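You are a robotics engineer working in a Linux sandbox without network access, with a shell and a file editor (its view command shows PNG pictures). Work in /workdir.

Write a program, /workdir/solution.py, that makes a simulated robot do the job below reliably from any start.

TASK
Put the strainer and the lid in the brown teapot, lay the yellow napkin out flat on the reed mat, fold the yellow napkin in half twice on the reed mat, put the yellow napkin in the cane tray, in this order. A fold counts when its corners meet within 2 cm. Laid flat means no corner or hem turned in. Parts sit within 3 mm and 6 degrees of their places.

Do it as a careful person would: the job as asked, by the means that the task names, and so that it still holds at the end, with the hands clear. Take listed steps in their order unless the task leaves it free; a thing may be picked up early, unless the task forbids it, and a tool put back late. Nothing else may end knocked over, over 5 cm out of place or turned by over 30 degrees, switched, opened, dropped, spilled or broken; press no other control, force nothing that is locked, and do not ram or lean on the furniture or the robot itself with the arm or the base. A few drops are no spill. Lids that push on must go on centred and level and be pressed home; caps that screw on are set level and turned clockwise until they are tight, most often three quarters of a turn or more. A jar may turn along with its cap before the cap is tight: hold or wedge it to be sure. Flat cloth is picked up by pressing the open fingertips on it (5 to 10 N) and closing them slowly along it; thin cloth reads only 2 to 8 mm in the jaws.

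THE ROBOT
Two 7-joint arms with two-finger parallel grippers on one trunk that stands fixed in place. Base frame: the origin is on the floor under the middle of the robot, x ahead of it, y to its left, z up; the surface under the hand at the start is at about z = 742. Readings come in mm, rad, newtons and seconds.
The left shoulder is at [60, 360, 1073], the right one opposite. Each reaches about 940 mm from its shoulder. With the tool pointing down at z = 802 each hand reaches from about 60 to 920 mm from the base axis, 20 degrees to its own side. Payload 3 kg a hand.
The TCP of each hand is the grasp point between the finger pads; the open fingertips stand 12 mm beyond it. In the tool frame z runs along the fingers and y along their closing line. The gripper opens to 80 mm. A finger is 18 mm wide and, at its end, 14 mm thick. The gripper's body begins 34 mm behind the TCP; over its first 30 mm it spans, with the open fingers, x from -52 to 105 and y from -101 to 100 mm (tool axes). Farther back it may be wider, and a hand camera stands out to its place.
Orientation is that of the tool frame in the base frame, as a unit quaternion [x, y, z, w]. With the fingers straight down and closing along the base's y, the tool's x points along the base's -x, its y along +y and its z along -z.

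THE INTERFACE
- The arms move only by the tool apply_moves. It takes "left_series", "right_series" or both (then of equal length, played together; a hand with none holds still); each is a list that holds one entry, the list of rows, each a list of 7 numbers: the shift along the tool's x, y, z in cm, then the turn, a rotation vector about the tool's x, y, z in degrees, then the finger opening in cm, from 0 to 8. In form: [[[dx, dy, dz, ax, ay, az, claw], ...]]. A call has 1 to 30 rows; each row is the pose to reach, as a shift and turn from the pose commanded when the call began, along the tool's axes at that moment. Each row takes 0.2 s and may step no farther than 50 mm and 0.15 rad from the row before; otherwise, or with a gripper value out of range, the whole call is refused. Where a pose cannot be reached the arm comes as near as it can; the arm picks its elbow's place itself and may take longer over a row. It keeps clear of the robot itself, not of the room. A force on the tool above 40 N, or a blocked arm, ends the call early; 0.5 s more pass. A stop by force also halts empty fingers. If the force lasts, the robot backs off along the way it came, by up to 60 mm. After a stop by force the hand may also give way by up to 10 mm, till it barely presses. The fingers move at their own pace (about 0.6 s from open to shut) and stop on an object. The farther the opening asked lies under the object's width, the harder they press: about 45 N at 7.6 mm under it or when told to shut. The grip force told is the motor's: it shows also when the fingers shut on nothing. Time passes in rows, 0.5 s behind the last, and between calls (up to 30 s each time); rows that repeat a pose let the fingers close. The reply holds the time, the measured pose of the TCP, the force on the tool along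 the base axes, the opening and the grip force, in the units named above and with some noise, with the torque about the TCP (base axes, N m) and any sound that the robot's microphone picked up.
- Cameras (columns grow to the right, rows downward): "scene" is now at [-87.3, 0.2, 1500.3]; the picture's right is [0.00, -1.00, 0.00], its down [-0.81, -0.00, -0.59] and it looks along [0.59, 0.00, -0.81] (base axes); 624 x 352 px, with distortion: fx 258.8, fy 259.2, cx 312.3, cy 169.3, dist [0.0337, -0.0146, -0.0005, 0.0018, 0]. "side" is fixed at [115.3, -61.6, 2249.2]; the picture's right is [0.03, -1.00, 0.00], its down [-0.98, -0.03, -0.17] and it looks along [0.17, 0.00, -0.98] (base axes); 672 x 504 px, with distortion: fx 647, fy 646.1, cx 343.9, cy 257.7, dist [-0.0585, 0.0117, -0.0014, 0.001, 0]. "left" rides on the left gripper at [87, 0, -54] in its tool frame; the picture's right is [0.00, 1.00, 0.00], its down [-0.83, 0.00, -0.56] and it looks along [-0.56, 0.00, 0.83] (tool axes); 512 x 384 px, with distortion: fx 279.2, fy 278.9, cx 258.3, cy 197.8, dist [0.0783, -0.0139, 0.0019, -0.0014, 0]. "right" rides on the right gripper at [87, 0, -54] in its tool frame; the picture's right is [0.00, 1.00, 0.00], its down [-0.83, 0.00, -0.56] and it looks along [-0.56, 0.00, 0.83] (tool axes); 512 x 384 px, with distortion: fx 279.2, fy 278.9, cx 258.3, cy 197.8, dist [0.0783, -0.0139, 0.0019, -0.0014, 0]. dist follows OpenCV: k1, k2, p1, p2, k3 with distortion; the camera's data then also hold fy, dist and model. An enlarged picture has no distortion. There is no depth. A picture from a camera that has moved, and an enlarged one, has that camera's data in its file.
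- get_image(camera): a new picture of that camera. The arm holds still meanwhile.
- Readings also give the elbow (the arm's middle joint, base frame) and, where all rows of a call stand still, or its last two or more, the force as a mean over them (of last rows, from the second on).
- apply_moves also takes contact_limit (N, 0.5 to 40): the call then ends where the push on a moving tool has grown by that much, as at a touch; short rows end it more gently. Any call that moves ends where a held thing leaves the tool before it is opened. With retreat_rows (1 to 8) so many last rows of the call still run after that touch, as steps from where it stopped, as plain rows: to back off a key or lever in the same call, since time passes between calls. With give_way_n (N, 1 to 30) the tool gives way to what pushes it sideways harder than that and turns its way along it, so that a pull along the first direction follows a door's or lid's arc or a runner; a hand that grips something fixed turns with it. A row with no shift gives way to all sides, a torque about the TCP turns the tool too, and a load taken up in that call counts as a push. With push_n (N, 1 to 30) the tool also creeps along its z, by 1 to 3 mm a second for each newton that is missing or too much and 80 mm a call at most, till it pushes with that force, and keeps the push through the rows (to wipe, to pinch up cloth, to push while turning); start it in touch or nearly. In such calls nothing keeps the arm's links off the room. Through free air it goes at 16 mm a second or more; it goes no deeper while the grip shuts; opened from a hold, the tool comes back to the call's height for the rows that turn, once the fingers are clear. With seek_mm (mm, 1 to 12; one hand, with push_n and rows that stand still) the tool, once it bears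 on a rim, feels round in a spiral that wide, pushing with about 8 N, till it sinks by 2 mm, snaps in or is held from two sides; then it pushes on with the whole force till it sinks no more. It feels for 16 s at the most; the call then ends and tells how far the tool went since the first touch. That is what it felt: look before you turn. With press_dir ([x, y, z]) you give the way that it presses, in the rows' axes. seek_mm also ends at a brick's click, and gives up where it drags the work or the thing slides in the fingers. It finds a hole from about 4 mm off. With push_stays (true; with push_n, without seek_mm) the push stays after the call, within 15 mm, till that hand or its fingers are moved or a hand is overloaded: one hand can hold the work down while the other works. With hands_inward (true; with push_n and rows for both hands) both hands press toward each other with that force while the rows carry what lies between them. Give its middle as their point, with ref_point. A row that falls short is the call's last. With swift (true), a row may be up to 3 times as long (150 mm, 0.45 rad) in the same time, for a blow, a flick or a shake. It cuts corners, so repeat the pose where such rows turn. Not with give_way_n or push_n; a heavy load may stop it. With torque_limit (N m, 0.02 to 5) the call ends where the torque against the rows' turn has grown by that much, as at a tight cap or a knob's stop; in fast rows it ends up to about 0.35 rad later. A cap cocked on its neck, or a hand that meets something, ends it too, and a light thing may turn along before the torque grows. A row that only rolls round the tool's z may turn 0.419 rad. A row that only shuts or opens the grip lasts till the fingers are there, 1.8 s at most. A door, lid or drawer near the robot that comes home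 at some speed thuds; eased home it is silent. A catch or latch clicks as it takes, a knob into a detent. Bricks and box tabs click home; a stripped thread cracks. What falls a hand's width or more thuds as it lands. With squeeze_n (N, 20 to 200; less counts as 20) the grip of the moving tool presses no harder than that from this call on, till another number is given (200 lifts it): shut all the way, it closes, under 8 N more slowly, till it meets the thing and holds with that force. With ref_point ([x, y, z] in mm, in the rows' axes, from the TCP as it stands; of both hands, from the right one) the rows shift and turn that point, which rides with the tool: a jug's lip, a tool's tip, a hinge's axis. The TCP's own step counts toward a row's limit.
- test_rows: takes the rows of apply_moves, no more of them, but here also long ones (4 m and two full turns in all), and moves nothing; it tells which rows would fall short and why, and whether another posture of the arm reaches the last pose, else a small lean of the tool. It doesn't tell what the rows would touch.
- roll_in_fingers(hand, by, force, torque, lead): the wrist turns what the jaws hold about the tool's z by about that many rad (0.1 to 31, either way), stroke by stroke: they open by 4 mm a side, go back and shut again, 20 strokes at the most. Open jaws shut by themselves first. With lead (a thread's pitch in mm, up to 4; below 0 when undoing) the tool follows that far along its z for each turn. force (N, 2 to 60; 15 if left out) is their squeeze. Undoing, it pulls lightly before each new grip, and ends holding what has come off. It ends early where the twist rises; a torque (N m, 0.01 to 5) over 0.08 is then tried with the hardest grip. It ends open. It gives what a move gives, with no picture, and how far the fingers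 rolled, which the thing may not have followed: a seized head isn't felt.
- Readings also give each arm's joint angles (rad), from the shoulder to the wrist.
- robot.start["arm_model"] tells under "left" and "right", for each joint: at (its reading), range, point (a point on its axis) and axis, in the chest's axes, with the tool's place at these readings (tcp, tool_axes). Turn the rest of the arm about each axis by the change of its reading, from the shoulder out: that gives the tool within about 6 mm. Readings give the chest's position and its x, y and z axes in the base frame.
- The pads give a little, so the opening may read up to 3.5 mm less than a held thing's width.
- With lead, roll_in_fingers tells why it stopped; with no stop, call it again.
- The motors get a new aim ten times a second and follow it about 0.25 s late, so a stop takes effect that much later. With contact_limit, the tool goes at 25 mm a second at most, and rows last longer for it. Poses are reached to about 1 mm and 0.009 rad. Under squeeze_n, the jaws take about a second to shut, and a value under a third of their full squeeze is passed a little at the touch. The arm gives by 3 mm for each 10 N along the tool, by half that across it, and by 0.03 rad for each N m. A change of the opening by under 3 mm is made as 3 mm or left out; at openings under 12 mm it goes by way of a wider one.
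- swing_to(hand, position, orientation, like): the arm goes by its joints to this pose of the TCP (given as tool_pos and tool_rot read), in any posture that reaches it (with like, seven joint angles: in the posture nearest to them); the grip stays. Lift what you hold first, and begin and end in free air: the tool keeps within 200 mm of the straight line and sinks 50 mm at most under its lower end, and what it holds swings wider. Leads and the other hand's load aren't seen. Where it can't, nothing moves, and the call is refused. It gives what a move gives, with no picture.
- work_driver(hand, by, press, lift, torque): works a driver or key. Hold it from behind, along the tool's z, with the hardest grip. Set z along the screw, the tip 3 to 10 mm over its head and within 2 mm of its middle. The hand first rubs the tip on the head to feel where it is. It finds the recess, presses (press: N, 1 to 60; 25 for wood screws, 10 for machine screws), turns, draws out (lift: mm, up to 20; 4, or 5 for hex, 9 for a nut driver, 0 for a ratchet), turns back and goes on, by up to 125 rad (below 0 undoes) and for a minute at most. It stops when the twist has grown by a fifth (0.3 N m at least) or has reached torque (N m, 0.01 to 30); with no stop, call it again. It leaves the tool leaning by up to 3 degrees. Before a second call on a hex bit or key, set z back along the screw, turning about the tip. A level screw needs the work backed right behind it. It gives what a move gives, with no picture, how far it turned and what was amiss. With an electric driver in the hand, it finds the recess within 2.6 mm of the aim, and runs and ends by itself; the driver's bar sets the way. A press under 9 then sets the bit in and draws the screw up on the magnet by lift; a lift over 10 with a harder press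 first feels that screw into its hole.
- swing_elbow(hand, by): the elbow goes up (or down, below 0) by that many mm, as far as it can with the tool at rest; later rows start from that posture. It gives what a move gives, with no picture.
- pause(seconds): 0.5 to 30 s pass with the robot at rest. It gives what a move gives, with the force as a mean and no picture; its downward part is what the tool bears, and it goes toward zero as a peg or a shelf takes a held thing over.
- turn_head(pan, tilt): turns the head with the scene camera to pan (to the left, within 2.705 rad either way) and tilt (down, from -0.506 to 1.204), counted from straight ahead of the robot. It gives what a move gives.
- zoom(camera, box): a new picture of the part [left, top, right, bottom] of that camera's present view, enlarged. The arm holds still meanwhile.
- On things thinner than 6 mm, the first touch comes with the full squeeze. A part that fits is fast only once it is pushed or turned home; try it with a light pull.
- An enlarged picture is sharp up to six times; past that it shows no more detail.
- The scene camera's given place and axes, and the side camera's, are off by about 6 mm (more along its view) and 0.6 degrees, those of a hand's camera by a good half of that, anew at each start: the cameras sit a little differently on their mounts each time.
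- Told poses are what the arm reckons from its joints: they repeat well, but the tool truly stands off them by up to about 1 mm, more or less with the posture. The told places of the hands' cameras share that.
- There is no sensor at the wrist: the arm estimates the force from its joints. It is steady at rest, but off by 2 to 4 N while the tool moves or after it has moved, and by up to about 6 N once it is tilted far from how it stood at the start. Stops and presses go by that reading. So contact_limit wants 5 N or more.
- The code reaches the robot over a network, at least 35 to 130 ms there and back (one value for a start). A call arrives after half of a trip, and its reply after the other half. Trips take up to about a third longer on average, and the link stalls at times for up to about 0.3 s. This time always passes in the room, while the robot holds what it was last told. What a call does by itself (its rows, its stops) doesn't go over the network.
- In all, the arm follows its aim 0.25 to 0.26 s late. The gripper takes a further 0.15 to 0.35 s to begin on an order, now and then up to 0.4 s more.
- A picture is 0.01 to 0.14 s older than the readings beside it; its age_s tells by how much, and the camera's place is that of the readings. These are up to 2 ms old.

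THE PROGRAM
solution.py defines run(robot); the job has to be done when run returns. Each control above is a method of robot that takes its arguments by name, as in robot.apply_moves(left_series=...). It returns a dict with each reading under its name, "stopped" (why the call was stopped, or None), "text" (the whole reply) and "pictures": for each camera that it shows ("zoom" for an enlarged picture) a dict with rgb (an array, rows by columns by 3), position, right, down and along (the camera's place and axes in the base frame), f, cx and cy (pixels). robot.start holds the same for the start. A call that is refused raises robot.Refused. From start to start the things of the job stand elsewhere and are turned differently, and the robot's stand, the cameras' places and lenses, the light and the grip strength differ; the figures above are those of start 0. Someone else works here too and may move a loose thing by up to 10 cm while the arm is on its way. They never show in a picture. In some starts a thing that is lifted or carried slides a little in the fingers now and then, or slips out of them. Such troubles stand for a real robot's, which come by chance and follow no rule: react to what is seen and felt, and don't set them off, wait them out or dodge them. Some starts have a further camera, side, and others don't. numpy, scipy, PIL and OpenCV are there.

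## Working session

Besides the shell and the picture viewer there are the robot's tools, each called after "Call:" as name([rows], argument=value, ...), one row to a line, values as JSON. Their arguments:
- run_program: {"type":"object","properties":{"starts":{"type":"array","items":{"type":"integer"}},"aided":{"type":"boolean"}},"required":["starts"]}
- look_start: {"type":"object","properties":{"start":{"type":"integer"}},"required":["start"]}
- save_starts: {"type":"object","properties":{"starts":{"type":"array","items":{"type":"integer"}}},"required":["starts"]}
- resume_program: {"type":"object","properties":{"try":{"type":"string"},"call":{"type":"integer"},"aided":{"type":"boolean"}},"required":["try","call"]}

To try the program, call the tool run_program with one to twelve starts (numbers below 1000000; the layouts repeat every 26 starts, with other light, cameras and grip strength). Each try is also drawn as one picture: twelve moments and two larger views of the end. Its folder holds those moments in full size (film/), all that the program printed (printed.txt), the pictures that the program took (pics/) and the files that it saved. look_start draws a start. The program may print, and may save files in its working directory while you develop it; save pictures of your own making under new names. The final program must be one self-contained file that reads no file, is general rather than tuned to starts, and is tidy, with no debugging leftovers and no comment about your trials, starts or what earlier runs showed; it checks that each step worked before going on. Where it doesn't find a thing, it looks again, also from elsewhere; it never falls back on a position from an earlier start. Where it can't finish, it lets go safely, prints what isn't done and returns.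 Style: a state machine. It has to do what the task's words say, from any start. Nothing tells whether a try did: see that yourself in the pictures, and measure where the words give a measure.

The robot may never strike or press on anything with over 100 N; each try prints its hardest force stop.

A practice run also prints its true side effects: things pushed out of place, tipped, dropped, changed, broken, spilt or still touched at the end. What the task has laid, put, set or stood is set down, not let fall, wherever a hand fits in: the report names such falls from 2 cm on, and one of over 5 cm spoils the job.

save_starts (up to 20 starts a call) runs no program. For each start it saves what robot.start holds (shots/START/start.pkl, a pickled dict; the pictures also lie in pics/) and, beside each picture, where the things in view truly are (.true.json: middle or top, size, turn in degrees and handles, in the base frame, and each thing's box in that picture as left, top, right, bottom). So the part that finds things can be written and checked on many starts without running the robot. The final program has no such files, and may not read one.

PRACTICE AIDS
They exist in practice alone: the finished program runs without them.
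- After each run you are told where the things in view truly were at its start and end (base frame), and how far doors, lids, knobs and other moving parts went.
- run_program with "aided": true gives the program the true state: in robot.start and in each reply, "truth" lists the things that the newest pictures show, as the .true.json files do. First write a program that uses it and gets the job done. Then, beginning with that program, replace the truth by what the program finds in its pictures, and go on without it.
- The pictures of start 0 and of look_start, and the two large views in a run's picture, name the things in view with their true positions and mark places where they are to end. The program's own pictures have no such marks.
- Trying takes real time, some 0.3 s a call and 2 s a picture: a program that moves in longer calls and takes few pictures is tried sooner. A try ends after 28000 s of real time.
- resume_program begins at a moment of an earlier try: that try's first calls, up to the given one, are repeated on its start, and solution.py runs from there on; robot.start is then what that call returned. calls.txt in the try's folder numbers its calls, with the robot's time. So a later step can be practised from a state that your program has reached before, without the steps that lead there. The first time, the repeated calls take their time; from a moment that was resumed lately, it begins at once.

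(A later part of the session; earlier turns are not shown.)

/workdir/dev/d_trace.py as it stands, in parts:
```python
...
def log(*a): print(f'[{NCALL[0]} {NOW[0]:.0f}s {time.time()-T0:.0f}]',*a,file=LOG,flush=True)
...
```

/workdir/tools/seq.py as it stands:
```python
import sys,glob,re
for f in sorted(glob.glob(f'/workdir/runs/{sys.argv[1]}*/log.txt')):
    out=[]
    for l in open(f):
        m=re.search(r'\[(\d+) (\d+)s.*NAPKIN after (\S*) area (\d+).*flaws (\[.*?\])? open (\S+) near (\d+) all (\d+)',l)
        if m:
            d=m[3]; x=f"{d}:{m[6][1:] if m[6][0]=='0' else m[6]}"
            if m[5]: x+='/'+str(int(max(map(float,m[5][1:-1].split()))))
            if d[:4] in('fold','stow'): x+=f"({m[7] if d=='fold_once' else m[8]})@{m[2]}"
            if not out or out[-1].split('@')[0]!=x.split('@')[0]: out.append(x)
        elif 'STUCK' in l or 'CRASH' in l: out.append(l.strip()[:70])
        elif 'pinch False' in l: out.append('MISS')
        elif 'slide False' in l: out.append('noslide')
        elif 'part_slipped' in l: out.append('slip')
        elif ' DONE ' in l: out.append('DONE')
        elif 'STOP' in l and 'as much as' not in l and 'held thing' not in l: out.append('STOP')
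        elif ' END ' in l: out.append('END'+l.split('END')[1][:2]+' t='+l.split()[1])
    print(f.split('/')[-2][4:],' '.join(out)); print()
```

```bash
cd /workdir; python3 tools/seq.py 081; python3 tools/seq.py 080
```

```text
start177 :.26 MISS drag:.26 drag:.36 STOP lay:.5 lay:.56 lay:.58 lay:.57 lay:.87/30 comb4:.91/18 comb0:.92/12 comb2:.92/12 iron4:.95/8 iron2:.92/2 iron2:.9/10 tauten:.98/0 fold_once:.51(18)@498 turn_strip:.51 STOP fold_again:.5(286)@534 start_over:.41 lay:.81/13 tauten:.83/6 comb0:.86/8 END 2 t=631s

start178 :.21 drag:.38 lay:.42 lay:.75 lay:.93/-4 tauten:.97/-6 centre:.97/-5 fold_once:.52(21)@309 start_over:.31 lay:.85/13 tauten:.85/13 lay:.92/6 comb4:.94/7 iron4:.95/-2 tauten:.99/-2 fold_once:.5(12)@455 turn_strip:.51 fold_again:.26(179)@547 start_over:.24 drag:.28 lay:.43 END 2 t=644s

start179 :.22 drag:.3 lay:.45 lay:.79 lay:.9/26 tauten:.92/23 comb0:.95/-2 tauten:.97/-3 fold_once:.5(16)@337 turn_strip:.51 fold_again:.29(36)@430 stow:.26(25)@465 DONE STOP MISS start_over:.26 drag:.26 drag:.43 lay:.47 lay:.5 lay:.51 END 2 t=645s

start180 :.22 drag:.38 MISS lay:.38 drag:.36 MISS lay:.36 lay:.42 lay:.47 lay:.97/-1 tauten:.98/-3 fold_once:.51(19)@356 turn_strip:.52 fold_again:.28(40)@453 start_over:.4 lay:.9/21 tauten:.9/21 comb4:.95/7 iron4:.91/1 iron2:.92/1 tauten:.95/-2 fold_once:.49(8)@603 turn_strip:.5 END 3 t=629s

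start181 :.25 drag:.32 lay:.49 lay:.93/4 iron4:.93/4 noslide turn_round:.92/2 comb6:.95/0 fold_once:.49(15)@313 noslide turn_strip:.5 fold_again:.28(30)@413 stow:.26(35)@448 DONE MISS start_over:.26 drag:.23 MISS drag:.24 lay:.22 lay:.27 drag:.35 END 2 t=640s

start182 :.21 drag:.28 drag:.41 lay:.38 lay:.37 lay:.39 lay:.41 drag:.46 lay:.89/36 comb2:.93/3 iron7:.93/2 iron4:.94/3 comb7:.94/4 iron7:.94/3 comb7:.94/3 MISS lay:.91/21 comb6:.94/5 iron7:.94/5 comb7:.95/3 comb6:.95/4 iron6:.94/4 iron7:.92/-1 tauten:.96/0 fold_once:.49(20)@574 start_over:.42 lay:.6 END 2 t=627s

start183 slip :.27 drag:.49 lay:.64 lay:.92/26 comb4:.95/4 iron0:.95/0 fold_once:.5(12)@292 turn_strip:.5 STOP fold_again:.5(286)@326 fold_again:.5(289)@362 fold_again:.5(294)@396 fold_again:.5(295)@427 STOP fold_again:.49(290)@476 fold_again:.5(293)@507 fold_again:.49(290)@540 start_over:.28 lay:.47 lay:.81/8 END 2 t=629s

start184 :.23 drag:.43 MISS lay:.43 lay:.39 lay:.4 drag:.32 lay:.41 lay:.4 lay:.42 lay:.44 lay:.46 lay:.47 drag:.43 lay:.48 drag:.27 lay:.36 lay:.49 END 2 t=627s

start185 slip slip :.23 drag:.38 lay:.71 lay:.73 lay:.93/8 comb0:.96/7 comb2:.95/3 comb2:.96/5 comb2:.96/4 lay:.96/8 comb2:.97/4 iron2:.97/4 comb2:.97/4 lay:.96/-2 tauten:.97/-1 fold_once:.49(10)@568 turn_strip:.5 END 3 t=661s

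start186 :.27 drag:.37 lay:.74 lay:.95/3 iron7:.95/4 comb7:.96/3 iron7:.92/-2 tauten:.93/0 tauten:.97/0 fold_once:.5(9)@350 turn_strip:.5 STOP fold_again:.5(290)@376 STOP fold_again:.49(284)@404 STOP fold_again:.24(54)@431 start_over:.43 lay:.45 lay:.46 drag:.4 lay:.39 END 2 t=633s

start187 :.21 drag:.42 MISS lay:.42 lay:.68 lay:.95/2 iron4:.95/1 iron0:.96/-2 tauten:1.0/-2 fold_once:.54(24)@303 start_over:.41 lay:.91/16 comb4:.95/13 comb0:.96/11 iron0:.97/1 comb4:.97/2 iron4:.98/-1 fold_once:.52(22)@471 turn_strip:.52 fold_again:.28(32)@565 start_over:.5 lay:.51 END 2 t=637s

start188 :.25 drag:.33 lay:.45 lay:.87/8 comb0:.89/11 tauten:.88/8 tauten:.89/5 MISS lay:.87/10 tauten:.88/8 tauten:.91/19 comb0:.95/4 iron2:.96/3 iron3:.93/0 tauten:.97/-1 fold_once:.52(24)@415 turn_strip:.53 fold_again:.3(208)@512 start_over:.42 lay:.92/3 iron7:.92/0 iron5:.94/-1 tauten:.98/0 END 3 t=640s

start165 :.23 drag:.37 lay:.79 lay:.93/5 iron3:.93/5 comb6:.96/5 comb3:.95/4 iron3:.93/2 iron4:.93/2 comb4:.94/1 tauten:.98/0 fold_once:.49(14)@324 turn_strip:.5 fold_again:.26(24)@371 stow:.25(23)@394 stow:.26(38)@428 drag:.27 drag:.29 drag:.41 lay:.61 lay:.91/2 iron4:.92/3 iron5:.91/0 tauten:.94/-1 fold_once:.48(14)@640 turn_strip:.49 fold_again:.49(291)@683 fold_again:.26(18)@716 stow:.24(21)@749 END 5 t=752s

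start166 :.29 drag:.3 lay:.44 lay:.55 lay:.86/16 tauten:.86/13 tauten:.86/17 lay:.96/13 comb0:.96/14 iron0:.96/14 comb0:.97/-2 tauten:.95/-2 tauten:1.0/-5 fold_once:.49(17)@378 turn_strip:.51 fold_again:.27(16)@429 drag:.21 drag:.23 drag:.21 drag:.35 STOP MISS lay:.35 lay:.57 lay:.71 STOP MISS lay:.71 MISS lay:.69 lay:.86/19 tauten:.91/5 comb4:.92/6 iron4:.94/0 fold_once:.49(22)@760 turn_strip:.5 fold_again:.27(19)@812 drag:.28 END 2 t=871s

start167 :.23 drag:.3 lay:.66 lay:.95/5 comb4:.96/5 iron4:.96/0 tauten:.98/0 fold_once:.5(11)@269 turn_strip:.5 fold_again:.27(17)@320 stow:.24(18)@353 END 5 t=356s

start168 :.2 drag:.34 lay:.42 lay:.59 lay:.63 lay:.9/18 comb2:.93/12 comb0:.93/9 iron0:.95/3 iron6:.96/2 iron3:.96/1 tauten:.96/2 fold_once:.5(23)@375 lay:.5 lay:.45 lay:.89/14 comb0:.92/14 comb4:.93/15 iron0:.94/13 iron4:.95/2 iron6:.95/2 iron3:.93/4 iron2:.93/6 iron2:.93/4 iron2:.93/3 comb2:.95/3 comb3:.95/2 tauten:.97/2 draw_near:.94/1 fold_once:.48(12)@674 turn_strip:.49 fold_again:.48(282)@722 fold_again:.49(285)@754 fold_again:.26(27)@789 drag:.24 drag:.37 END 2 t=871s

start169 :.21 drag:.38 lay:.69 lay:.97/-5 tauten:1.0/-5 fold_once:.5(10)@250 turn_strip:.5 fold_again:.27(16)@302 stow:.26(30)@336 drag:.48 lay:.47 lay:.46 lay:.47 drag:.46 lay:.46 lay:.44 lay:.47 lay:.45 drag:.35 lay:.5 drag:.41 lay:.76 lay:.81/8 tauten:.81/8 lay:.82/21 tauten:.82/21 lay:.89/14 noslide turn_round:.91/15 comb0:.93/13 iron0:.93/14 comb0:.93/14 iron0:.93/15 END 2 t=866s

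start170 :.22 drag:.45 lay:.71 lay:.9/32 comb4:.95/1 iron1:.94/-1 tauten:.98/-1 fold_once:.49(11)@296 turn_strip:.5 fold_again:.26(20)@347 stow:.24(18)@381 END 5 t=384s

start171 slip :.23 drag:.29 lay:.47 lay:.87/12 comb0:.94/-1 tauten:.98/-3 fold_once:.5(15)@285 turn_strip:.5 fold_again:.26(21)@332 stow:.25(28)@372 END 5 t=375s

start172 slip :.24 drag:.34 lay:.32 lay:.36 lay:.58 lay:.64 lay:.91/20 comb6:.94/14 comb2:.94/8 comb4:.94/10 iron4:.94/6 iron2:.97/2 iron3:.97/1 fold_once:.49(11)@429 turn_strip:.49 fold_again:.49(291)@459 STOP fold_again:.5(288)@479 STOP fold_again:.49(283)@506 fold_again:.26(23)@550 stow:.25(24)@584 drag:.16 STOP MISS drag:.16 MISS drag:.16 MISS drag:.16 MISS drag:.16 MISS drag:.16 MISS drag:.16 MISS drag:.16 MISS drag:.16 STOP MISS drag:.16 MISS drag:.16 STOP MISS drag:.16 STOP MISS drag:.16 END 2 t=872s

start173 :.21 drag:.44 lay:.56 MISS lay:.54 lay:.79 lay:.86/12 comb4:.94/2 iron5:.93/0 tauten:.97/-3 fold_once:.49(16)@339 turn_strip:.5 fold_again:.26(14)@388 stow:.25(18)@423 END 5 t=426s

start174 :.22 drag:.35 lay:.48 lay:.86/7 tauten:.86/8 tauten:.86/9 lay:.62 lay:.6 MISS lay:.59 lay:.58 drag:.38 lay:.75 lay:.9/29 comb4:.94/3 iron7:.86/6 tauten:.93/7 comb6:.93/5 iron3:.93/4 comb3:.95/2 comb6:.94/4 iron3:.94/4 comb3:.95/2 lay:.92/11 comb7:.94/3 iron1:.94/2 tauten:.97/3 iron0:.95/1 fold_once:.49(21)@688 lay:.53 lay:.54 lay:.9/12 comb2:.91/10 comb0:.93/10 iron2:.93/5 comb4:.93/4 END 2 t=860s

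start175 slip :.27 drag:.38 lay:.46 lay:.93/4 iron7:.93/0 tauten:.98/-2 tauten:.99/-3 fold_once:.98/-3(293)@276 STOP fold_once:.99/-3(294)@293 STOP fold_once:.98/5(288)@313 comb0:.99/3 comb0:.99/2 iron0:.99/1 STOP fold_once:.98/2(288)@391 comb0:.98/1 STOP STOP fold_once:.97/4(282)@430 lay:.95/23 comb2:.97/13 iron2:.97/0 tauten:.98/-1 fold_once:.49(15)@534 turn_strip:.5 fold_again:.27(12)@592 stow:.26(18)@625 END 5 t=628s

start176 :.26 drag:.42 lay:.53 lay:.72 lay:.94/9 comb2:.96/0 fold_once:.5(11)@273 turn_strip:.5 fold_again:.5(292)@323 fold_again:.25(13)@359 stow:.24(13)@389 stow:.24(17)@424 END 5 t=427s
```

```bash
cd /workdir; grep -n -E "STATE|STOP|lift|left |TEXT|TEST|move|fold " runs/081_start186/log.txt | awk '/fold_again/{p=1} p' | cut -c1-260 | head -60
```

```text
133:[184 365s 918] STATE fold_again
136:[186 371s 926]    STOP stopped in row 24 (left hand): the arm was blocked (arm near the other arm); the commanded [45.4, 45.8]
137:[186 371s 926]    move False {'left': (0.0, 0.0), 'right': (0.0, 0.0)}
139:[186 371s 926]    fold check_fold [567.7 -41.3] [array([-0.6,  0.8])]
140:[186 371s 926] STATE check_fold
144:[189 376s 935] STATE fold_again
147:[190 376s 938]    TEST ['left hand would fall short: row 13 (row 13: the arm would meet the other arm; short by 10.0 mm and 0.0 rad; another posture of the arm reaches the last pose)']
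148:[194 388s 964]    left right False 9.0 [[479.0, -172.9], [-0.827, -0.562]]
149:[195 390s 973]    lift True [(1.9, 6.5), (8.6, 23.5)] open 0.46 near 33 all 274 [[723, -15, 745], [721, -18, 754], [518, -157, 775], [495, -166, 753]]
151:[196 394s 986]    STOP stopped in row 17 (left hand): the arm was blocked (arm near the other arm); the commanded [3.8, 3.2]
152:[196 394s 986]    move False {'left': (0.0, 0.0), 'right': (0.0, 0.0)}
155:[197 399s 1002]    fold check_fold [567.8 -40.9] [array([-0.6,  0.8])]
156:[197 399s 1002] STATE check_fold
160:[200 404s 1010] STATE fold_again
163:[204 416s 1037]    left right False 2.9 [[485.1, -170.5], [-0.812, -0.584]]
164:[205 418s 1047]    lift True [(2.6, 5.8), (2.6, 6.5)] open 0.44 near 16 all 240 [[723, -16, 745], [721, -19, 754], [528, -152, 775], [519, -139, 778]]
166:[206 422s 1073]    STOP stopped in row 20 (left hand): the arm was blocked (arm near the other arm); the commanded [2.6, 2.6]
167:[206 422s 1073]    move False {'left': (0.0, 0.0), 'right': (0.0, 0.0)}
170:[208 425s 1087]    fold check_fold [661.5  27.3] [array([-0.6,  0.8])]
171:[208 425s 1087] STATE check_fold
174:[212 431s 1099] STATE start_over
176:[218 442s 1136]    lift True [(3.2, 26.4)] 
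178:[222 451s 1187] STATE spread
180:[224 454s 1194] STATE choose_hanging
181:[225 454s 1195] STATE lay
183:[230 464s 1224]    lift True [(2.9, 18.9), (2.6, 25.9)] 
186:[233 473s 1276] STATE spread
188:[235 478s 1285] STATE choose_hanging
189:[236 478s 1287] STATE lay
191:[241 489s 1318]    lift True [(2.6, 26.1), (2.6, 10.4)] 
194:[244 498s 1361] STATE spread
195:[246 506s 1371]    SWING left True
197:[247 506s 1372] STATE choose_hanging
198:[248 506s 1373] STATE lay
200:[253 515s 1401]    lift True [(2.2, 25.9), (2.9, 25.7)] 
203:[256 524s 1436] STATE spread
205:[258 528s 1442] STATE choose_hanging
206:[259 528s 1443] STATE lay
208:[264 537s 1473]    lift True [(2.2, 25.6), (2.6, 26.3)] 
211:[268 548s 1528] STATE spread
213:[270 552s 1535] STATE choose_hanging
214:[270 552s 1535] STATE drag
216:[276 561s 1560]    lift True [(2.2, 25.8)] 
218:[280 573s 1609] STATE spread
220:[282 580s 1620] STATE choose_hanging
221:[283 580s 1621] STATE lay
223:[288 590s 1654]    lift True [(2.6, 9.3), (2.6, 26.3)] 
226:[291 600s 1708] STATE spread
229:[294 608s 1720] STATE choose_hanging
230:[295 608s 1720] STATE lay
232:[300 620s 1754]    lift True [(2.6, 25.8), (2.2, 26.4)] 
```

```bash
cd /workdir; grep -h -E "STOP" runs/08[01]*/log.txt | grep -v "held thing" | cut -c1-200; for r in 081_start177 081_start183 080_start175 080_start172; do echo $r; grep -E "press|STOP" runs/$r/log.txt | cut -c1-150 | head -24; done; ls runs/081_start183 | head -30
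```

```text
[24 38s 57]    STOP stopped in row 5 (left hand): the force on the tool changed by as much as was asked; the c [58.4, 80.0]
[40 62s 96]    STOP stopped in row 14 (right hand): the force on the tool changed by as much as was asked; the [80.0, 57.6]
[55 84s 135]    STOP stopped in row 5 (left hand): the force on the tool changed by as much as was asked; the c [16.8, 79.6]
[70 107s 167]    STOP stopped in row 7 (right hand): the force on the tool changed by as much as was asked; the  [79.6, 16.8]
[25 39s 67]    STOP stopped in row 5 (left hand): the force on the tool changed by as much as was asked; the c [57.8, 79.9]
[40 62s 106]    STOP stopped in row 14 (right hand): the force on the tool changed by as much as was asked; the [79.6, 58.1]
[55 85s 143]    STOP stopped in row 5 (left hand): the force on the tool changed by as much as was asked; the c [17.0, 79.9]
[70 108s 181]    STOP stopped in row 7 (right hand): the force on the tool changed by as much as was asked; the  [79.9, 17.0]
[263 548s 1552]    STOP stopped in row 3 (left hand): the arm was blocked (arm near the other arm); the commanded  [1.7, 4.8]
[299 626s 1808]    STOP stopped in row 18 (left hand): the arm was blocked (arm near the other arm); the commanded [43.9, 43.9]
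[23 37s 65]    STOP stopped in row 5 (left hand): the force on the tool changed by as much as was asked; the c [58.0, 80.0]
[38 61s 110]    STOP stopped in row 14 (right hand): the force on the tool changed by as much as was asked; the [80.0, 58.3]
[53 88s 151]    STOP stopped in row 5 (left hand): the force on the tool changed by as much as was asked; the c [16.7, 80.0]
[68 113s 194]    STOP stopped in row 7 (right hand): the force on the tool changed by as much as was asked; the  [79.7, 17.1]
[24 39s 69]    STOP stopped in row 5 (left hand): the force on the tool changed by as much as was asked; the c [57.8, 79.9]
[51 77s 133]    STOP stopped in row 14 (right hand): the force on the tool changed by as much as was asked; the [79.9, 58.1]
[66 101s 175]    STOP stopped in row 5 (left hand): the force on the tool changed by as much as was asked; the c [16.8, 79.9]
[82 124s 209]    STOP stopped in row 7 (right hand): the force on the tool changed by as much as was asked; the  [79.9, 16.8]
[23 41s 59]    STOP stopped in row 5 (left hand): the force on the tool changed by as much as was asked; the c [57.9, 80.1]
[38 67s 102]    STOP stopped in row 14 (right hand): the force on the tool changed by as much as was asked; the [80.1, 57.6]
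[53 93s 142]    STOP stopped in row 5 (left hand): the force on the tool changed by as much as was asked; the c [16.8, 79.5]
[68 118s 178]    STOP stopped in row 7 (right hand): the force on the tool changed by as much as was asked; the  [79.8, 16.8]
[23 37s 65]    STOP stopped in row 5 (left hand): the force on the tool changed by as much as was asked; the c [58.1, 80.0]
[38 62s 111]    STOP stopped in row 14 (right hand): the force on the tool changed by as much as was asked; the [80.0, 57.7]
[53 89s 153]    STOP stopped in row 5 (left hand): the force on the tool changed by as much as was asked; the c [16.8, 79.6]
[68 114s 196]    STOP stopped in row 7 (right hand): the force on the tool changed by as much as was asked; the  [80.0, 16.8]
[23 42s 73]    STOP stopped in row 5 (left hand): the force on the tool changed by as much as was asked; the c [58.1, 79.9]
[50 86s 142]    STOP stopped in row 14 (right hand): the force on the tool changed by as much as was asked; the [79.9, 57.8]
[65 110s 183]    STOP stopped in row 5 (left hand): the force on the tool changed by as much as was asked; the c [16.8, 79.5]
[80 132s 219]    STOP stopped in row 7 (right hand): the force on the tool changed by as much as was asked; the  [79.9, 16.8]
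[23 35s 62]    STOP stopped in row 5 (left hand): the force on the tool changed by as much as was asked; the c [57.5, 80.0]
[38 58s 104]    STOP stopped in row 14 (right hand): the force on the tool changed by as much as was asked; the [79.5, 58.0]
[65 94s 162]    STOP stopped in row 5 (left hand): the force on the tool changed by as much as was asked; the c [16.8, 80.0]
[80 116s 202]    STOP stopped in row 7 (right hand): the force on the tool changed by as much as was asked; the  [79.8, 17.0]
[240 468s 1289]    STOP stopped in row 8 (right hand): the force on the tool passed its limit at 40 N (the reading [31.2, 30.2]
[250 488s 1334]    STOP stopped in row 8 (right hand): the force on the tool passed its limit at 40 N (the reading [31.0, 32.0]
[301 617s 1731]    STOP stopped in row 26 (left hand): the arm was blocked (arm near the other arm); the commanded [43.8, 80.0]
[371 780s 1964]    STOP stopped in row 25 (left hand): the arm was blocked (arm near the other arm); the commanded [43.8, 80.0]
[388 819s 2018]    STOP stopped in row 24 (left hand): the arm was blocked (arm near the other arm); the commanded [43.8, 80.0]
[396 836s 2041]    STOP stopped in row 23 (left hand): the arm was blocked (arm near the other arm); the commanded [43.8, 80.0]
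[23 42s 62]    STOP stopped in row 5 (left hand): the force on the tool changed by as much as was asked; the c [58.0, 80.0]
[38 68s 110]    STOP stopped in row 14 (right hand): the force on the tool changed by as much as was asked; the [80.0, 57.6]
[53 92s 148]    STOP stopped in row 5 (left hand): the force on the tool changed by as much as was asked; the c [16.8, 79.6]
[68 115s 182]    STOP stopped in row 7 (right hand): the force on the tool changed by as much as was asked; the  [80.0, 16.8]
[33 49s 75]    STOP stopped in row 5 (left hand): the force on the tool changed by as much as was asked; the c [58.1, 80.1]
[48 73s 114]    STOP stopped in row 14 (right hand): the force on the tool changed by as much as was asked; the [80.1, 58.5]
[63 96s 150]    STOP stopped in row 5 (left hand): the force on the tool changed by as much as was asked; the c [16.8, 80.1]
[78 119s 184]    STOP stopped in row 7 (right hand): the force on the tool changed by as much as was asked; the  [79.9, 16.8]
[23 36s 55]    STOP stopped in row 5 (left hand): the force on the tool changed by as much as was asked; the c [58.4, 80.0]
[50 77s 128]    STOP stopped in row 14 (right hand): the force on the tool changed by as much as was asked; the [80.0, 57.5]
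[65 98s 159]    STOP stopped in row 5 (left hand): the force on the tool changed by as much as was asked; the c [16.8, 79.5]
[80 119s 191]    STOP stopped in row 7 (right hand): the force on the tool changed by as much as was asked; the  [79.8, 16.9]
[150 283s 611]    STOP stopped in row 8 (right hand): the force on the tool passed its limit at 40 N (the reading [21.6, 26.0]
[159 300s 647]    STOP stopped in row 7 (right hand): the force on the tool passed its limit at 40 N (the reading [30.4, 28.3]
[192 377s 804]    STOP stopped in row 8 (right hand): the force on the tool passed its limit at 40 N (the reading [26.5, 23.3]
[210 418s 880]    STOP stopped in row 9 (left hand): the force on the tool passed its limit at 40 N (the readings [13.3, 21.8]
[211 419s 882]    STOP stopped in row 1 (right hand): the force on the tool passed its limit at 40 N (the reading [2.9, 12.0]
[27 47s 80]    STOP stopped in row 14 (right hand): the force on the tool changed by as much as was asked; the [80.1, 57.4]
[42 69s 119]    STOP stopped in row 5 (left hand): the force on the tool changed by as much as was asked; the c [16.8, 79.5]
[57 93s 153]    STOP stopped in row 7 (right hand): the force on the tool changed by as much as was asked; the  [79.8, 16.8]
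[23 37s 72]    STOP stopped in row 5 (left hand): the force on the tool changed by as much as was asked; the c [58.2, 80.1]
[38 61s 126]    STOP stopped in row 14 (right hand): the force on the tool changed by as much as was asked; the [80.1, 57.4]
[53 84s 165]    STOP stopped in row 5 (left hand): the force on the tool changed by as much as was asked; the c [16.8, 79.5]
[68 108s 200]    STOP stopped in row 7 (right hand): the force on the tool changed by as much as was asked; the  [79.8, 17.1]
[94 162s 367]    STOP stopped in row 3 (left hand): the arm was blocked (arm near the other arm); the commanded  [1.7, 14.0]
[239 524s 1462]    STOP stopped in row 7 (left hand): the force on the tool passed its limit at 40 N (the readings [28.8, 28.6]
[25 39s 64]    STOP stopped in row 5 (left hand): the force on the tool changed by as much as was asked; the c [58.4, 80.0]
[40 62s 103]    STOP stopped in row 14 (right hand): the force on the tool changed by as much as was asked; the [80.0, 57.6]
[55 85s 138]    STOP stopped in row 5 (left hand): the force on the tool changed by as much as was asked; the c [17.0, 79.5]
[70 107s 169]    STOP stopped in row 7 (right hand): the force on the tool changed by as much as was asked; the  [80.0, 16.6]
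[23 37s 70]    STOP stopped in row 5 (left hand): the force on the tool changed by as much as was asked; the c [57.6, 80.1]
[38 61s 114]    STOP stopped in row 14 (right hand): the force on the tool changed by as much as was asked; the [79.6, 57.6]
[53 87s 155]    STOP stopped in row 5 (left hand): the force on the tool changed by as much as was asked; the c [16.7, 79.7]
[68 111s 190]    STOP stopped in row 7 (right hand): the force on the tool changed by as much as was asked; the  [79.7, 16.8]
[203 473s 1459]    STOP stopped in row 1 (left hand): the force on the tool passed its limit at 40 N (the readings [17.3, 80.1]
[23 36s 68]    STOP stopped in row 5 (left hand): the force on the tool changed by as much as was asked; the c [57.7, 80.0]
[38 60s 115]    STOP stopped in row 14 (right hand): the force on the tool changed by as much as was asked; the [79.8, 57.5]
[53 81s 151]    STOP stopped in row 5 (left hand): the force on the tool changed by as much as was asked; the c [16.8, 79.6]
[68 102s 188]    STOP stopped in row 7 (right hand): the force on the tool changed by as much as was asked; the  [79.8, 16.8]
[23 43s 66]    STOP stopped in row 5 (left hand): the force on the tool changed by as much as was asked; the c [57.8, 79.9]
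[38 70s 114]    STOP stopped in row 14 (right hand): the force on the tool changed by as much as was asked; the [79.7, 57.5]
[56 101s 169]    STOP stopped in row 5 (left hand): the force on the tool changed by as much as was asked; the c [17.0, 79.4]
[72 130s 214]    STOP stopped in row 7 (right hand): the force on the tool changed by as much as was asked; the  [79.9, 17.0]
[23 35s 71]    STOP stopped in row 5 (left hand): the force on the tool changed by as much as was asked; the c [57.8, 79.9]
[38 57s 109]    STOP stopped in row 14 (right hand): the force on the tool changed by as much as was asked; the [79.8, 58.2]
[53 79s 146]    STOP stopped in row 5 (left hand): the force on the tool changed by as much as was asked; the c [16.9, 79.9]
[68 101s 180]    STOP stopped in row 7 (right hand): the force on the tool changed by as much as was asked; the  [79.9, 16.9]
[25 38s 74]    STOP stopped in row 2 (left hand): the force on the tool changed by as much as was asked; the c [57.2, 80.0]
[40 62s 116]    STOP stopped in row 14 (right hand): the force on the tool changed by as much as was asked; the [80.0, 58.0]
[66 97s 173]    STOP stopped in row 5 (left hand): the force on the tool changed by as much as was asked; the c [16.9, 80.0]
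[81 119s 207]    STOP stopped in row 7 (right hand): the force on the tool changed by as much as was asked; the  [80.0, 16.9]
[163 317s 861]    STOP stopped in row 6 (right hand): the force on the tool passed its limit at 40 N (the reading [31.4, 37.4]
[217 467s 1273]    STOP stopped in row 7 (left hand): the force on the tool passed its limit at 40 N (the readings [33.1, 33.1]
[23 41s 68]    STOP stopped in row 5 (left hand): the force on the tool changed by as much as was asked; the c [58.3, 80.0]
[38 65s 109]    STOP stopped in row 14 (right hand): the force on the tool changed by as much as was asked; the [80.0, 58.3]
[53 93s 145]    STOP stopped in row 5 (left hand): the force on the tool changed by as much as was asked; the c [16.8, 80.0]
[68 119s 183]    STOP stopped in row 7 (right hand): the force on the tool changed by as much as was asked; the  [80.0, 17.1]
[23 37s 75]    STOP stopped in row 5 (left hand): the force on the tool changed by as much as was asked; the c [58.2, 80.1]
[62 98s 169]    STOP stopped in row 14 (right hand): the force on the tool changed by as much as was asked; the [80.1, 58.5]
[77 120s 201]    STOP stopped in row 5 (left hand): the force on the tool changed by as much as was asked; the c [16.8, 80.1]
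[92 142s 238]    STOP stopped in row 7 (right hand): the force on the tool changed by as much as was asked; the  [79.8, 17.1]
[29 51s 77]    STOP stopped in row 5 (left hand): the force on the tool changed by as much as was asked; the c [58.2, 80.0]
[54 87s 136]    STOP stopped in row 14 (right hand): the force on the tool changed by as much as was asked; the [80.0, 57.6]
[69 109s 167]    STOP stopped in row 5 (left hand): the force on the tool changed by as much as was asked; the c [16.6, 79.4]
[84 131s 204]    STOP stopped in row 7 (right hand): the force on the tool changed by as much as was asked; the  [79.7, 17.0]
[186 371s 926]    STOP stopped in row 24 (left hand): the arm was blocked (arm near the other arm); the commanded [45.4, 45.8]
[196 394s 986]    STOP stopped in row 17 (left hand): the arm was blocked (arm near the other arm); the commanded [3.8, 3.2]
[206 422s 1073]    STOP stopped in row 20 (left hand): the arm was blocked (arm near the other arm); the commanded [2.6, 2.6]
[23 36s 58]    STOP stopped in row 5 (left hand): the force on the tool changed by as much as was asked; the c [58.0, 79.9]
[38 57s 93]    STOP stopped in row 14 (right hand): the force on the tool changed by as much as was asked; the [79.9, 58.4]
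[53 78s 127]    STOP stopped in row 5 (left hand): the force on the tool changed by as much as was asked; the c [16.8, 79.9]
[68 98s 158]    STOP stopped in row 7 (right hand): the force on the tool changed by as much as was asked; the  [79.8, 16.8]
[23 36s 56]    STOP stopped in row 5 (left hand): the force on the tool changed by as much as was asked; the c [58.4, 79.9]
[38 60s 94]    STOP stopped in row 14 (right hand): the force on the tool changed by as much as was asked; the [79.9, 58.1]
[53 83s 133]    STOP stopped in row 5 (left hand): the force on the tool changed by as much as was asked; the c [16.8, 79.9]
[68 106s 164]    STOP stopped in row 7 (right hand): the force on the tool changed by as much as was asked; the  [79.9, 16.8]
081_start177
[23 37s 72]    STOP stopped in row 5 (left hand): the force on the tool changed by as much as was asked; the c [58.2, 80.1]
[38 61s 126]    STOP stopped in row 14 (right hand): the force on the tool changed by as much as was asked; the [80.1, 57.4]
[53 84s 165]    STOP stopped in row 5 (left hand): the force on the tool changed by as much as was asked; the c [16.8, 79.5]
[68 108s 200]    STOP stopped in row 7 (right hand): the force on the tool changed by as much as was asked; the  [79.8, 17.1]
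[81 136s 238]    press [(0.4, 6.7)]
[93 160s 356]    press [(-0.3, 3.6), (1.2, 7.3)]
[94 162s 367]    STOP stopped in row 3 (left hand): the arm was blocked (arm near the other arm); the commanded  [1.7, 14.0]
[98 172s 432]    press [(0.4, 8.0), (2.3, 14.1)]
[105 190s 469]    press [(-0.2, 3.6), (0.9, 10.8)]
[110 202s 544]    press [(-0.3, 3.5), (1.4, 9.2)]
[117 216s 574]    press [(-0.1, 4.3), (1.1, 9.1)]
[122 228s 642]    press [(-0.1, 7.8), (4.0, 21.4)]
[129 243s 674]    press [(-0.3, 6.6), (0.7, 10.7)]
[134 254s 733]    press [(-0.2, 5.6), (1.2, 8.1)]
[140 266s 760]    press [(-0.3, 4.2), (0.9, 9.6)]
[145 278s 828]    press [(-0.1, 7.2), (1.1, 14.6)]
[153 296s 859]    press [(-0.4, 3.6), (0.5, 5.8)]
[158 307s 915]    press [(-0.3, 2.5), (0.6, 3.5)]
[190 387s 1073]    press [(0.0, 3.1), (0.2, 6.9)]
[196 402s 1104]    press [(0.2, 6.6), (0.0, 1.3)]
[202 415s 1138]    press [(0.2, 8.4), (-0.1, 3.9)]
[239 524s 1462]    STOP stopped in row 7 (left hand): the force on the tool passed its limit at 40 N (the readings [28.8, 28.6]
[247 541s 1488]    press [(0.4, 7.1)]
[259 563s 1572]    press [(0.3, 8.3), (1.2, 8.0)]
081_start183
[25 38s 74]    STOP stopped in row 2 (left hand): the force on the tool changed by as much as was asked; the c [57.2, 80.0]
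[40 62s 116]    STOP stopped in row 14 (right hand): the force on the tool changed by as much as was asked; the [80.0, 58.0]
[53 79s 144]    STOP stopped in row 2 (left hand): the held thing left the tool; the commanded pose is now the  [12.3, 80.0]
[66 97s 173]    STOP stopped in row 5 (left hand): the force on the tool changed by as much as was asked; the c [16.9, 80.0]
[81 119s 207]    STOP stopped in row 7 (right hand): the force on the tool changed by as much as was asked; the  [80.0, 16.9]
[89 132s 228]    press [(0.2, 12.3)]
[101 155s 331]    press [(0.1, 5.9), (0.5, 6.1)]
[106 166s 401]    press [(0.6, 10.0), (0.8, 14.5)]
[112 179s 432]    press [(-0.3, 5.5), (0.3, 5.0)]
[117 190s 482]    press [(-0.2, 5.2), (0.5, 3.6)]
[131 223s 555]    press [(0.4, 3.5), (-0.1, 5.8)]
[163 317s 861]    STOP stopped in row 6 (right hand): the force on the tool passed its limit at 40 N (the reading [31.4, 37.4]
[217 467s 1273]    STOP stopped in row 7 (left hand): the force on the tool passed its limit at 40 N (the readings [33.1, 33.1]
[247 546s 1482]    press [(0.6, 3.6)]
[259 568s 1564]    press [(0.6, 6.0), (2.4, 3.9)]
[264 580s 1638]    press [(0.5, 6.1), (3.9, 9.4)]
[272 596s 1670]    press [(-0.3, 6.3), (1.3, 10.2)]
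[277 607s 1723]    press [(-0.2, 6.6), (0.8, 4.7)]
080_start175
[23 36s 55]    STOP stopped in row 5 (left hand): the force on the tool changed by as much as was asked; the c [58.4, 80.0]
[33 50s 78]    STOP stopped in row 12 (right hand): the held thing left the tool; the commanded pose is now th [80.0, 0.0]
[50 77s 128]    STOP stopped in row 14 (right hand): the force on the tool changed by as much as was asked; the [80.0, 57.5]
[65 98s 159]    STOP stopped in row 5 (left hand): the force on the tool changed by as much as was asked; the c [16.8, 79.5]
[80 119s 191]    STOP stopped in row 7 (right hand): the force on the tool changed by as much as was asked; the  [79.8, 16.9]
[88 135s 213]    press [(0.0, 8.5)]
[100 158s 290]    press [(0.3, 7.7), (1.2, 6.6)]
[105 169s 349]    press [(0.4, 4.0), (1.1, 6.4)]
[111 183s 382]    press [(0.5, 5.4), (-0.0, 3.1)]
[116 194s 432]    press [(-0.0, 4.8), (-0.0, 3.0)]
[123 209s 461]    press [(0.0, 6.1), (-0.1, 2.1)]
[150 283s 611]    STOP stopped in row 8 (right hand): the force on the tool passed its limit at 40 N (the reading [21.6, 26.0]
[159 300s 647]    STOP stopped in row 7 (right hand): the force on the tool passed its limit at 40 N (the reading [30.4, 28.3]
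[186 361s 769]    press [(0.2, 3.4), (0.3, 3.0)]
[192 377s 804]    STOP stopped in row 8 (right hand): the force on the tool passed its limit at 40 N (the reading [26.5, 23.3]
[210 418s 880]    STOP stopped in row 9 (left hand): the force on the tool passed its limit at 40 N (the readings [13.3, 21.8]
[211 419s 882]    STOP stopped in row 1 (right hand): the force on the tool passed its limit at 40 N (the reading [2.9, 12.0]
[221 436s 921]    press [(0.4, 6.1), (-0.1, 9.8)]
[227 450s 977]    press [(2.4, 11.0), (-0.3, 6.9)]
[242 484s 1042]    press [(-0.1, 6.1), (0.0, 7.8)]
080_start172
[23 35s 62]    STOP stopped in row 5 (left hand): the force on the tool changed by as much as was asked; the c [57.5, 80.0]
[38 58s 104]    STOP stopped in row 14 (right hand): the force on the tool changed by as much as was asked; the [79.5, 58.0]
[52 77s 134]    STOP stopped in row 6 (left hand): the held thing left the tool; the commanded pose is now the  [0.0, 80.0]
[65 94s 162]    STOP stopped in row 5 (left hand): the force on the tool changed by as much as was asked; the c [16.8, 80.0]
[80 116s 202]    STOP stopped in row 7 (right hand): the force on the tool changed by as much as was asked; the  [79.8, 17.0]
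[88 132s 225]    press [(0.6, 10.9)]
[100 157s 307]    press [(0.4, 7.2), (1.0, 3.9)]
[105 169s 382]    press [(4.2, 16.5), (1.0, 6.1)]
[111 183s 417]    press [(0.6, 8.8), (0.5, 4.5)]
[116 193s 494]    press [(0.1, 8.0), (0.4, 5.4)]
[123 209s 535]    press [(1.1, 7.5), (0.6, 6.1)]
[128 220s 597]    press [(1.0, 5.7), (0.1, 5.7)]
[134 234s 631]    press [(-0.1, 3.0), (0.6, 7.3)]
[139 245s 686]    press [(0.1, 3.4), (0.5, 6.0)]
[145 258s 720]    press [(-0.9, 5.9), (-0.0, 8.7)]
[150 270s 786]    press [(-0.8, 9.3), (0.3, 7.4)]
[157 284s 816]    press [(-0.6, 6.5), (0.0, 4.3)]
[163 296s 881]    press [(-0.3, 3.4), (0.0, 7.7)]
[195 374s 1034]    press [(-0.1, 5.0), (0.0, 10.0)]
[201 389s 1063]    press [(-0.2, 5.1), (-0.2, 5.8)]
[240 468s 1289]    STOP stopped in row 8 (right hand): the force on the tool passed its limit at 40 N (the reading [31.2, 30.2]
[250 488s 1334]    STOP stopped in row 8 (right hand): the force on the tool passed its limit at 40 N (the reading [31.0, 32.0]
[292 594s 1656]    press [(0.4, 8.6)]
[301 617s 1731]    STOP stopped in row 26 (left hand): the arm was blocked (arm near the other arm); the commanded [43.8, 80.0]
calls.txt
film
film.png
log.txt
memo0011_find_part.pkl
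memo0043_find_part.pkl
memo0054_find_part.pkl
memo0084_spread.pkl
memo0096_spread.pkl
memo0107_spread.pkl
memo0118_spread.pkl
memo0126_spread.pkl
memo0132_spread.pkl
memo0150_check_fold.pkl
memo0157_check_fold.pkl
memo0164_check_fold.pkl
memo0175_check_fold.pkl
memo0187_check_fold.pkl
memo0199_check_fold.pkl
memo0210_check_fold.pkl
memo0218_check_fold.pkl
memo0229_check_fold.pkl
memo0240_check_fold.pkl
memo0254_spread.pkl
memo0265_spread.pkl
memo0278_spread.pkl
pics
printed.txt
solution.py
v0001_survey_scene.pkl
```

```bash
cd /workdir; cat > /tmp/st.py <<'E'
import glob,re,numpy as np
R=[]
for f in glob.glob('runs/0[678]*/log.txt'):
    last=None
    for l in open(f):
        if '   press' in l:
            last=[tuple(map(float,m)) for m in re.findall(r'\((-?[\d.]+), (-?[\d.]+)\)',l)]
        elif '   pinch' in l and last:
            sp=re.findall(r'array\(\[\s*(-?[\d.]+),\s*(-?[\d.]+)\s*\]\), (-?\d+), (-?\d+)',l)
            if len(sp)==2==len(last):
                for s,(o,F),sy in zip(sp,last,(360,-360)):
                    x,y,yaw,t=map(float,s); R.append((np.hypot(x-60,y-sy),o+2,F,t))
            last=None
R=np.array(R); print(len(R))
for a in range(200,760,60):
    m=(R[:,0]>=a)&(R[:,0]<a+60)&(abs(R[:,3])<5)
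    if m.sum()>5:
        p=np.polyfit(R[m,1],R[m,2],1); print(a,m.sum(),'defl',R[m,1].mean().round(1),'F',R[m,2].mean().round(1),'ratio',np.median(R[m,2]/R[m,1]).round(1),'fit',p.round(1))
E
python3 /tmp/st.py; sed -n 160,166p runs/081_start183/calls.txt | cut -c1-300; grep -E "STAGE grip|QUAD|STOP.*40 N" runs/081_start183/log.txt | cut -c1-260 | head -14
```

```text
294
440 21 defl 2.3 F 6.7 ratio 3.0 fit [2.4 1.3]
500 33 defl 2.4 F 6.1 ratio 2.5 fit [1.3 3. ]
560 26 defl 2.4 F 5.3 ratio 2.1 fit [1.  2.9]
620 18 defl 2.3 F 4.7 ratio 1.8 fit [ 2.8 -1.7]
680 16 defl 2.1 F 4.4 ratio 1.9 fit [-1.4  7.5]
740 15 defl 2.5 F 5.6 ratio 2.4 fit [ 2.5 -0.7]
160 306.2 s zoom
161 306.4 s test_rows
162 314.6 s apply_moves
163 316.6 s apply_moves
164 318.2 s apply_moves
165 324.3 s apply_moves
166 326.4 s swing_to
[135 234s 577]    QUAD [[373.9, -162.2], [667.4, -135.9], [644.5, 152.0], [357.5, 131.9]]
[141 245s 610]    STAGE grip {"C": [[392.0, 135.0, 775.0], [406.0, -145.0, 761.0], [666.0, -129.0, 749.0], [645.0, 150.0, 743.0]], "L": [392.4, 120.6, 775.9], "R": [407.1, -147.7, 774.4], "o": [1.7, 1.5]}
[160 306s 838]    QUAD [[349.9, 73.3], [598.8, -93.9], [674.5, 31.2], [434.2, 189.0]]
[163 317s 861]    STOP stopped in row 6 (right hand): the force on the tool passed its limit at 40 N (the reading [31.4, 37.4]
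[168 326s 879]    QUAD [[347.9, 76.1], [594.0, -95.2], [672.3, 28.1], [435.1, 190.2]]
[180 362s 984]    QUAD [[349.7, 74.6], [587.7, -100.2], [669.4, 20.1], [436.2, 192.3]]
[192 396s 1071]    QUAD [[353.8, 68.9], [583.1, -103.7], [668.4, 14.0], [435.3, 193.2]]
[203 427s 1168]    QUAD [[354.6, 73.5], [578.1, -104.1], [666.4, 11.5], [437.4, 196.1]]
[214 457s 1255]    QUAD [[354.1, 78.2], [572.7, -105.4], [663.9, 9.3], [438.3, 198.3]]
[217 467s 1273]    STOP stopped in row 7 (left hand): the force on the tool passed its limit at 40 N (the readings [33.1, 33.1]
[222 476s 1293]    QUAD [[352.9, 78.9], [564.6, -103.1], [656.9, 11.3], [440.9, 197.5]]
[233 507s 1380]    QUAD [[351.1, 87.2], [557.6, -105.7], [655.6, 3.4], [445.0, 200.5]]
```

```bash
cd /workdir; cat > /tmp/q.py <<'E'
import glob,re,json,numpy as np
for f in sorted(glob.glob('runs/08[01]*/log.txt')):
    on=False
    for l in open(f):
        if 'STATE' in l: on='fold_again' in l
        if on and 'QUAD' in l:
            q=np.array(json.loads(l.split('QUAD')[1])); d=q[1]-q[0]
            print(); print(f[5:17],q[0],q[3],'w',round(np.linalg.norm(q[0]-q[3])),round(np.linalg.norm(q[1]-q[2])),'hd',round(np.degrees(np.arctan2(d[1],d[0]))),'end',round(np.degrees(np.arctan2(*(q[3]-q[0])[::-1])))-90,end=' ')
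        if on and 'TEST' in l: print('T',end=' ')
        if on and 'STOP' in l: print('STOP',l.split('):')[1][:22],end=' ')
        if on and 'lift' in l: print(re.search(r'\[\(.*?\)\]',l)[0],end=' ')
        if on and '  left ' in l: print(*l.split()[4:7],end=' ')
E
python3 /tmp/q.py
```

```text
080_start165 [ 528.6 -231.3] [ 444.6 -117.4] w 142 143 hd 34 end 36 right False 3.2 [(3.2, 13.5), (3.2, 28.8)] 
080_start165 [ 534.3 -228.8] [ 449.8 -115.9] w 141 134 hd 35 end 37 right False 8.4 [(3.6, 4.2), (7.6, 26.7)] 
080_start165 [ 539.1 -226. ] [ 455.6 -107. ] w 145 134 hd 35 end 35 right False 2.8 [(3.2, 6.6), (2.4, 17.6)] 
080_start166 [ 484.2 -132.4] [397.7 -12.2] w 148 146 hd 34 end 36 right False 3.7 [(2.7, 20.8), (2.7, 4.2)] 
080_start166 [ 481.7 -124.8] [399.7 -15.3] w 137 136 hd 35 end 37 right False 3.7 [(7.1, 18.8), (3.1, 4.8)] 
080_start167 [ 541.2 -235.4] [ 452.  -123.9] w 143 148 hd 34 end 39 right False 3.4 [(8.4, 20.7), (3.4, 9.2)] 
080_start168 [448.  172.5] [533.4 289.7] w 145 126 hd -32 end -36 left False 2.3 [(2.3, 39.2), (0.0, 9.1)] 
080_start168 [453.5 177. ] [544.1 287.2] w 143 127 hd -35 end -39 left False 7.9 [(7.9, 29.5), (1.7, 16.2)] 
080_start168 [446.6 184.9] [539.9 293.3] w 143 126 hd -37 end -41 left False 2.6 [(2.6, 16.5), (1.7, 4.8)] 
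080_start169 [ 535.1 -342.6] [ 450.5 -229.5] w 141 145 hd 33 end 37 T right False 3.3 [(2.1, 20.0), (3.3, 29.4)] 
080_start170 [ 491.7 -180.5] [411.6 -69.9] w 137 142 hd 34 end 36 right False 2.7 [(2.3, 22.6), (2.7, 11.6)] 
080_start171 [447.5 121.3] [536.  240.6] w 149 146 hd -34 end -37 left False 3.3 [(3.0, 9.2), (2.0, 28.9)] 
080_start172 [ 434.5 -179.5] [350.3 -67.2] w 140 145 hd 33 end 37 T T 
080_start172 [ 434.3 -179.3] [350.3 -67.3] w 140 145 hd 33 end 37 STOP  the force on the tool 
080_start172 [ 436.4 -184.5] [348.2 -70. ] w 145 145 hd 35 end 38 STOP  the force on the tool 
080_start172 [ 434.3 -189.3] [343.2 -82. ] w 141 146 hd 35 end 40 right False 2.5 [(1.5, 34.9), (2.5, 35.2)] 
080_start173 [ 538.1 -233.2] [ 449.2 -120.9] w 143 146 hd 34 end 38 right False 5.6 [(2.4, 13.0), (2.4, 42.2)] 
080_start175 [ 428.1 -234.3] [ 345.9 -117. ] w 143 140 hd 33 end 35 right False 8.4 [(2.2, 18.0), (2.4, 24.4)] 
080_start176 [ 437.6 -239.7] [ 352.6 -121. ] w 146 144 hd 33 end 36 right False 8.7 [(1.7, 21.2), (7.8, 30.7)] 
080_start176 [ 448.3 -237.4] [ 362.7 -119.5] w 146 145 hd 35 end 36 right False 2.8 [(2.2, 42.4), (2.5, 42.2)] 
081_start177 [ 431.  -227.4] [ 344.5 -112.3] w 144 146 hd 34 end 37 STOP  the force on the tool 
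081_start178 [ 487.8 -186.6] [400.9 -72. ] w 144 141 hd 36 end 37 right False 5.4 [(2.2, 12.9), (1.9, 43.0)] 
081_start179 [ 526.5 -283.9] [ 446.1 -162.2] w 146 145 hd 33 end 33 right False 3.1 [(2.6, 25.2), (2.7, 6.8)] 
081_start180 [ 537.3 -284.4] [ 449.4 -167.8] w 146 149 hd 34 end 37 right False 2.5 [(2.8, 6.5), (2.3, 8.8)] 
081_start180 [ 540.8 -243.7] [ 451.1 -127.9] w 146 142 hd 34 end 38 
081_start181 [ 531.6 -334.5] [ 452.1 -220. ] w 139 136 hd 33 end 35 right False 2.7 [(2.4, 41.2), (2.7, 40.4)] 
081_start183 [349.9  73.3] [434.2 189. ] w 143 146 hd -34 end -36 STOP  the force on the tool 
081_start183 [347.9  76.1] [435.1 190.2] w 144 146 hd -35 end -37 left False 8.7 [(8.6, 35.4), (2.5, 25.4)] 
081_start183 [349.7  74.6] [436.2 192.3] w 146 145 hd -36 end -36 left False 8.9 [(8.7, 34.7), (2.9, 35.2)] 
081_start183 [353.8  68.9] [435.3 193.2] w 149 145 hd -37 end -33 left False 8.7 [(8.7, 35.1), (0.0, 0.0)] 
081_start183 [354.6  73.5] [437.4 196.1] w 148 145 hd -38 end -34 left False 8.7 [(8.7, 30.6), (0.0, 14.7)] 
081_start183 [354.1  78.2] [438.3 198.3] w 147 147 hd -40 end -35 STOP  the force on the tool 
081_start183 [352.9  78.9] [440.9 197.5] w 148 147 hd -41 end -37 left False 3.6 [(2.9, 8.8), (0.0, 0.0)] 
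081_start183 [351.1  87.2] [445.  200.5] w 147 147 hd -43 end -40 left False 9.7 [(8.7, 25.4), (0.0, 0.0)] 
081_start185 [ 526.2 -229.4] [ 444.4 -115.1] w 141 147 hd 32 end 36 right False 2.7 [(2.1, 19.8), (3.0, 5.3)] 
081_start186 [ 486.9 -184.8] [402.7 -65.2] w 146 144 hd 34 end 35 STOP  the arm was blocked ( 
081_start186 [ 487.1 -184.4] [402.9 -65. ] w 146 145 hd 34 end 35 T right False 9.0 [(1.9, 6.5), (8.6, 23.5)] STOP  the arm was blocked ( 
081_start186 [ 493.6 -181.6] [411.8 -74.2] w 135 145 hd 35 end 37 right False 2.9 [(2.6, 5.8), (2.6, 6.5)] STOP  the arm was blocked ( 
081_start187 [398.5 173.9] [480.2 292.4] w 144 148 hd -34 end -35 left False 2.5 [(2.2, 9.0), (2.5, 10.4)] 
081_start188 [ 533.9 -236.4] [ 448.  -111.3] w 152 146 hd 34 end 34 right False 2.3 [(2.0, 13.5), (2.3, 16.2)] 
```

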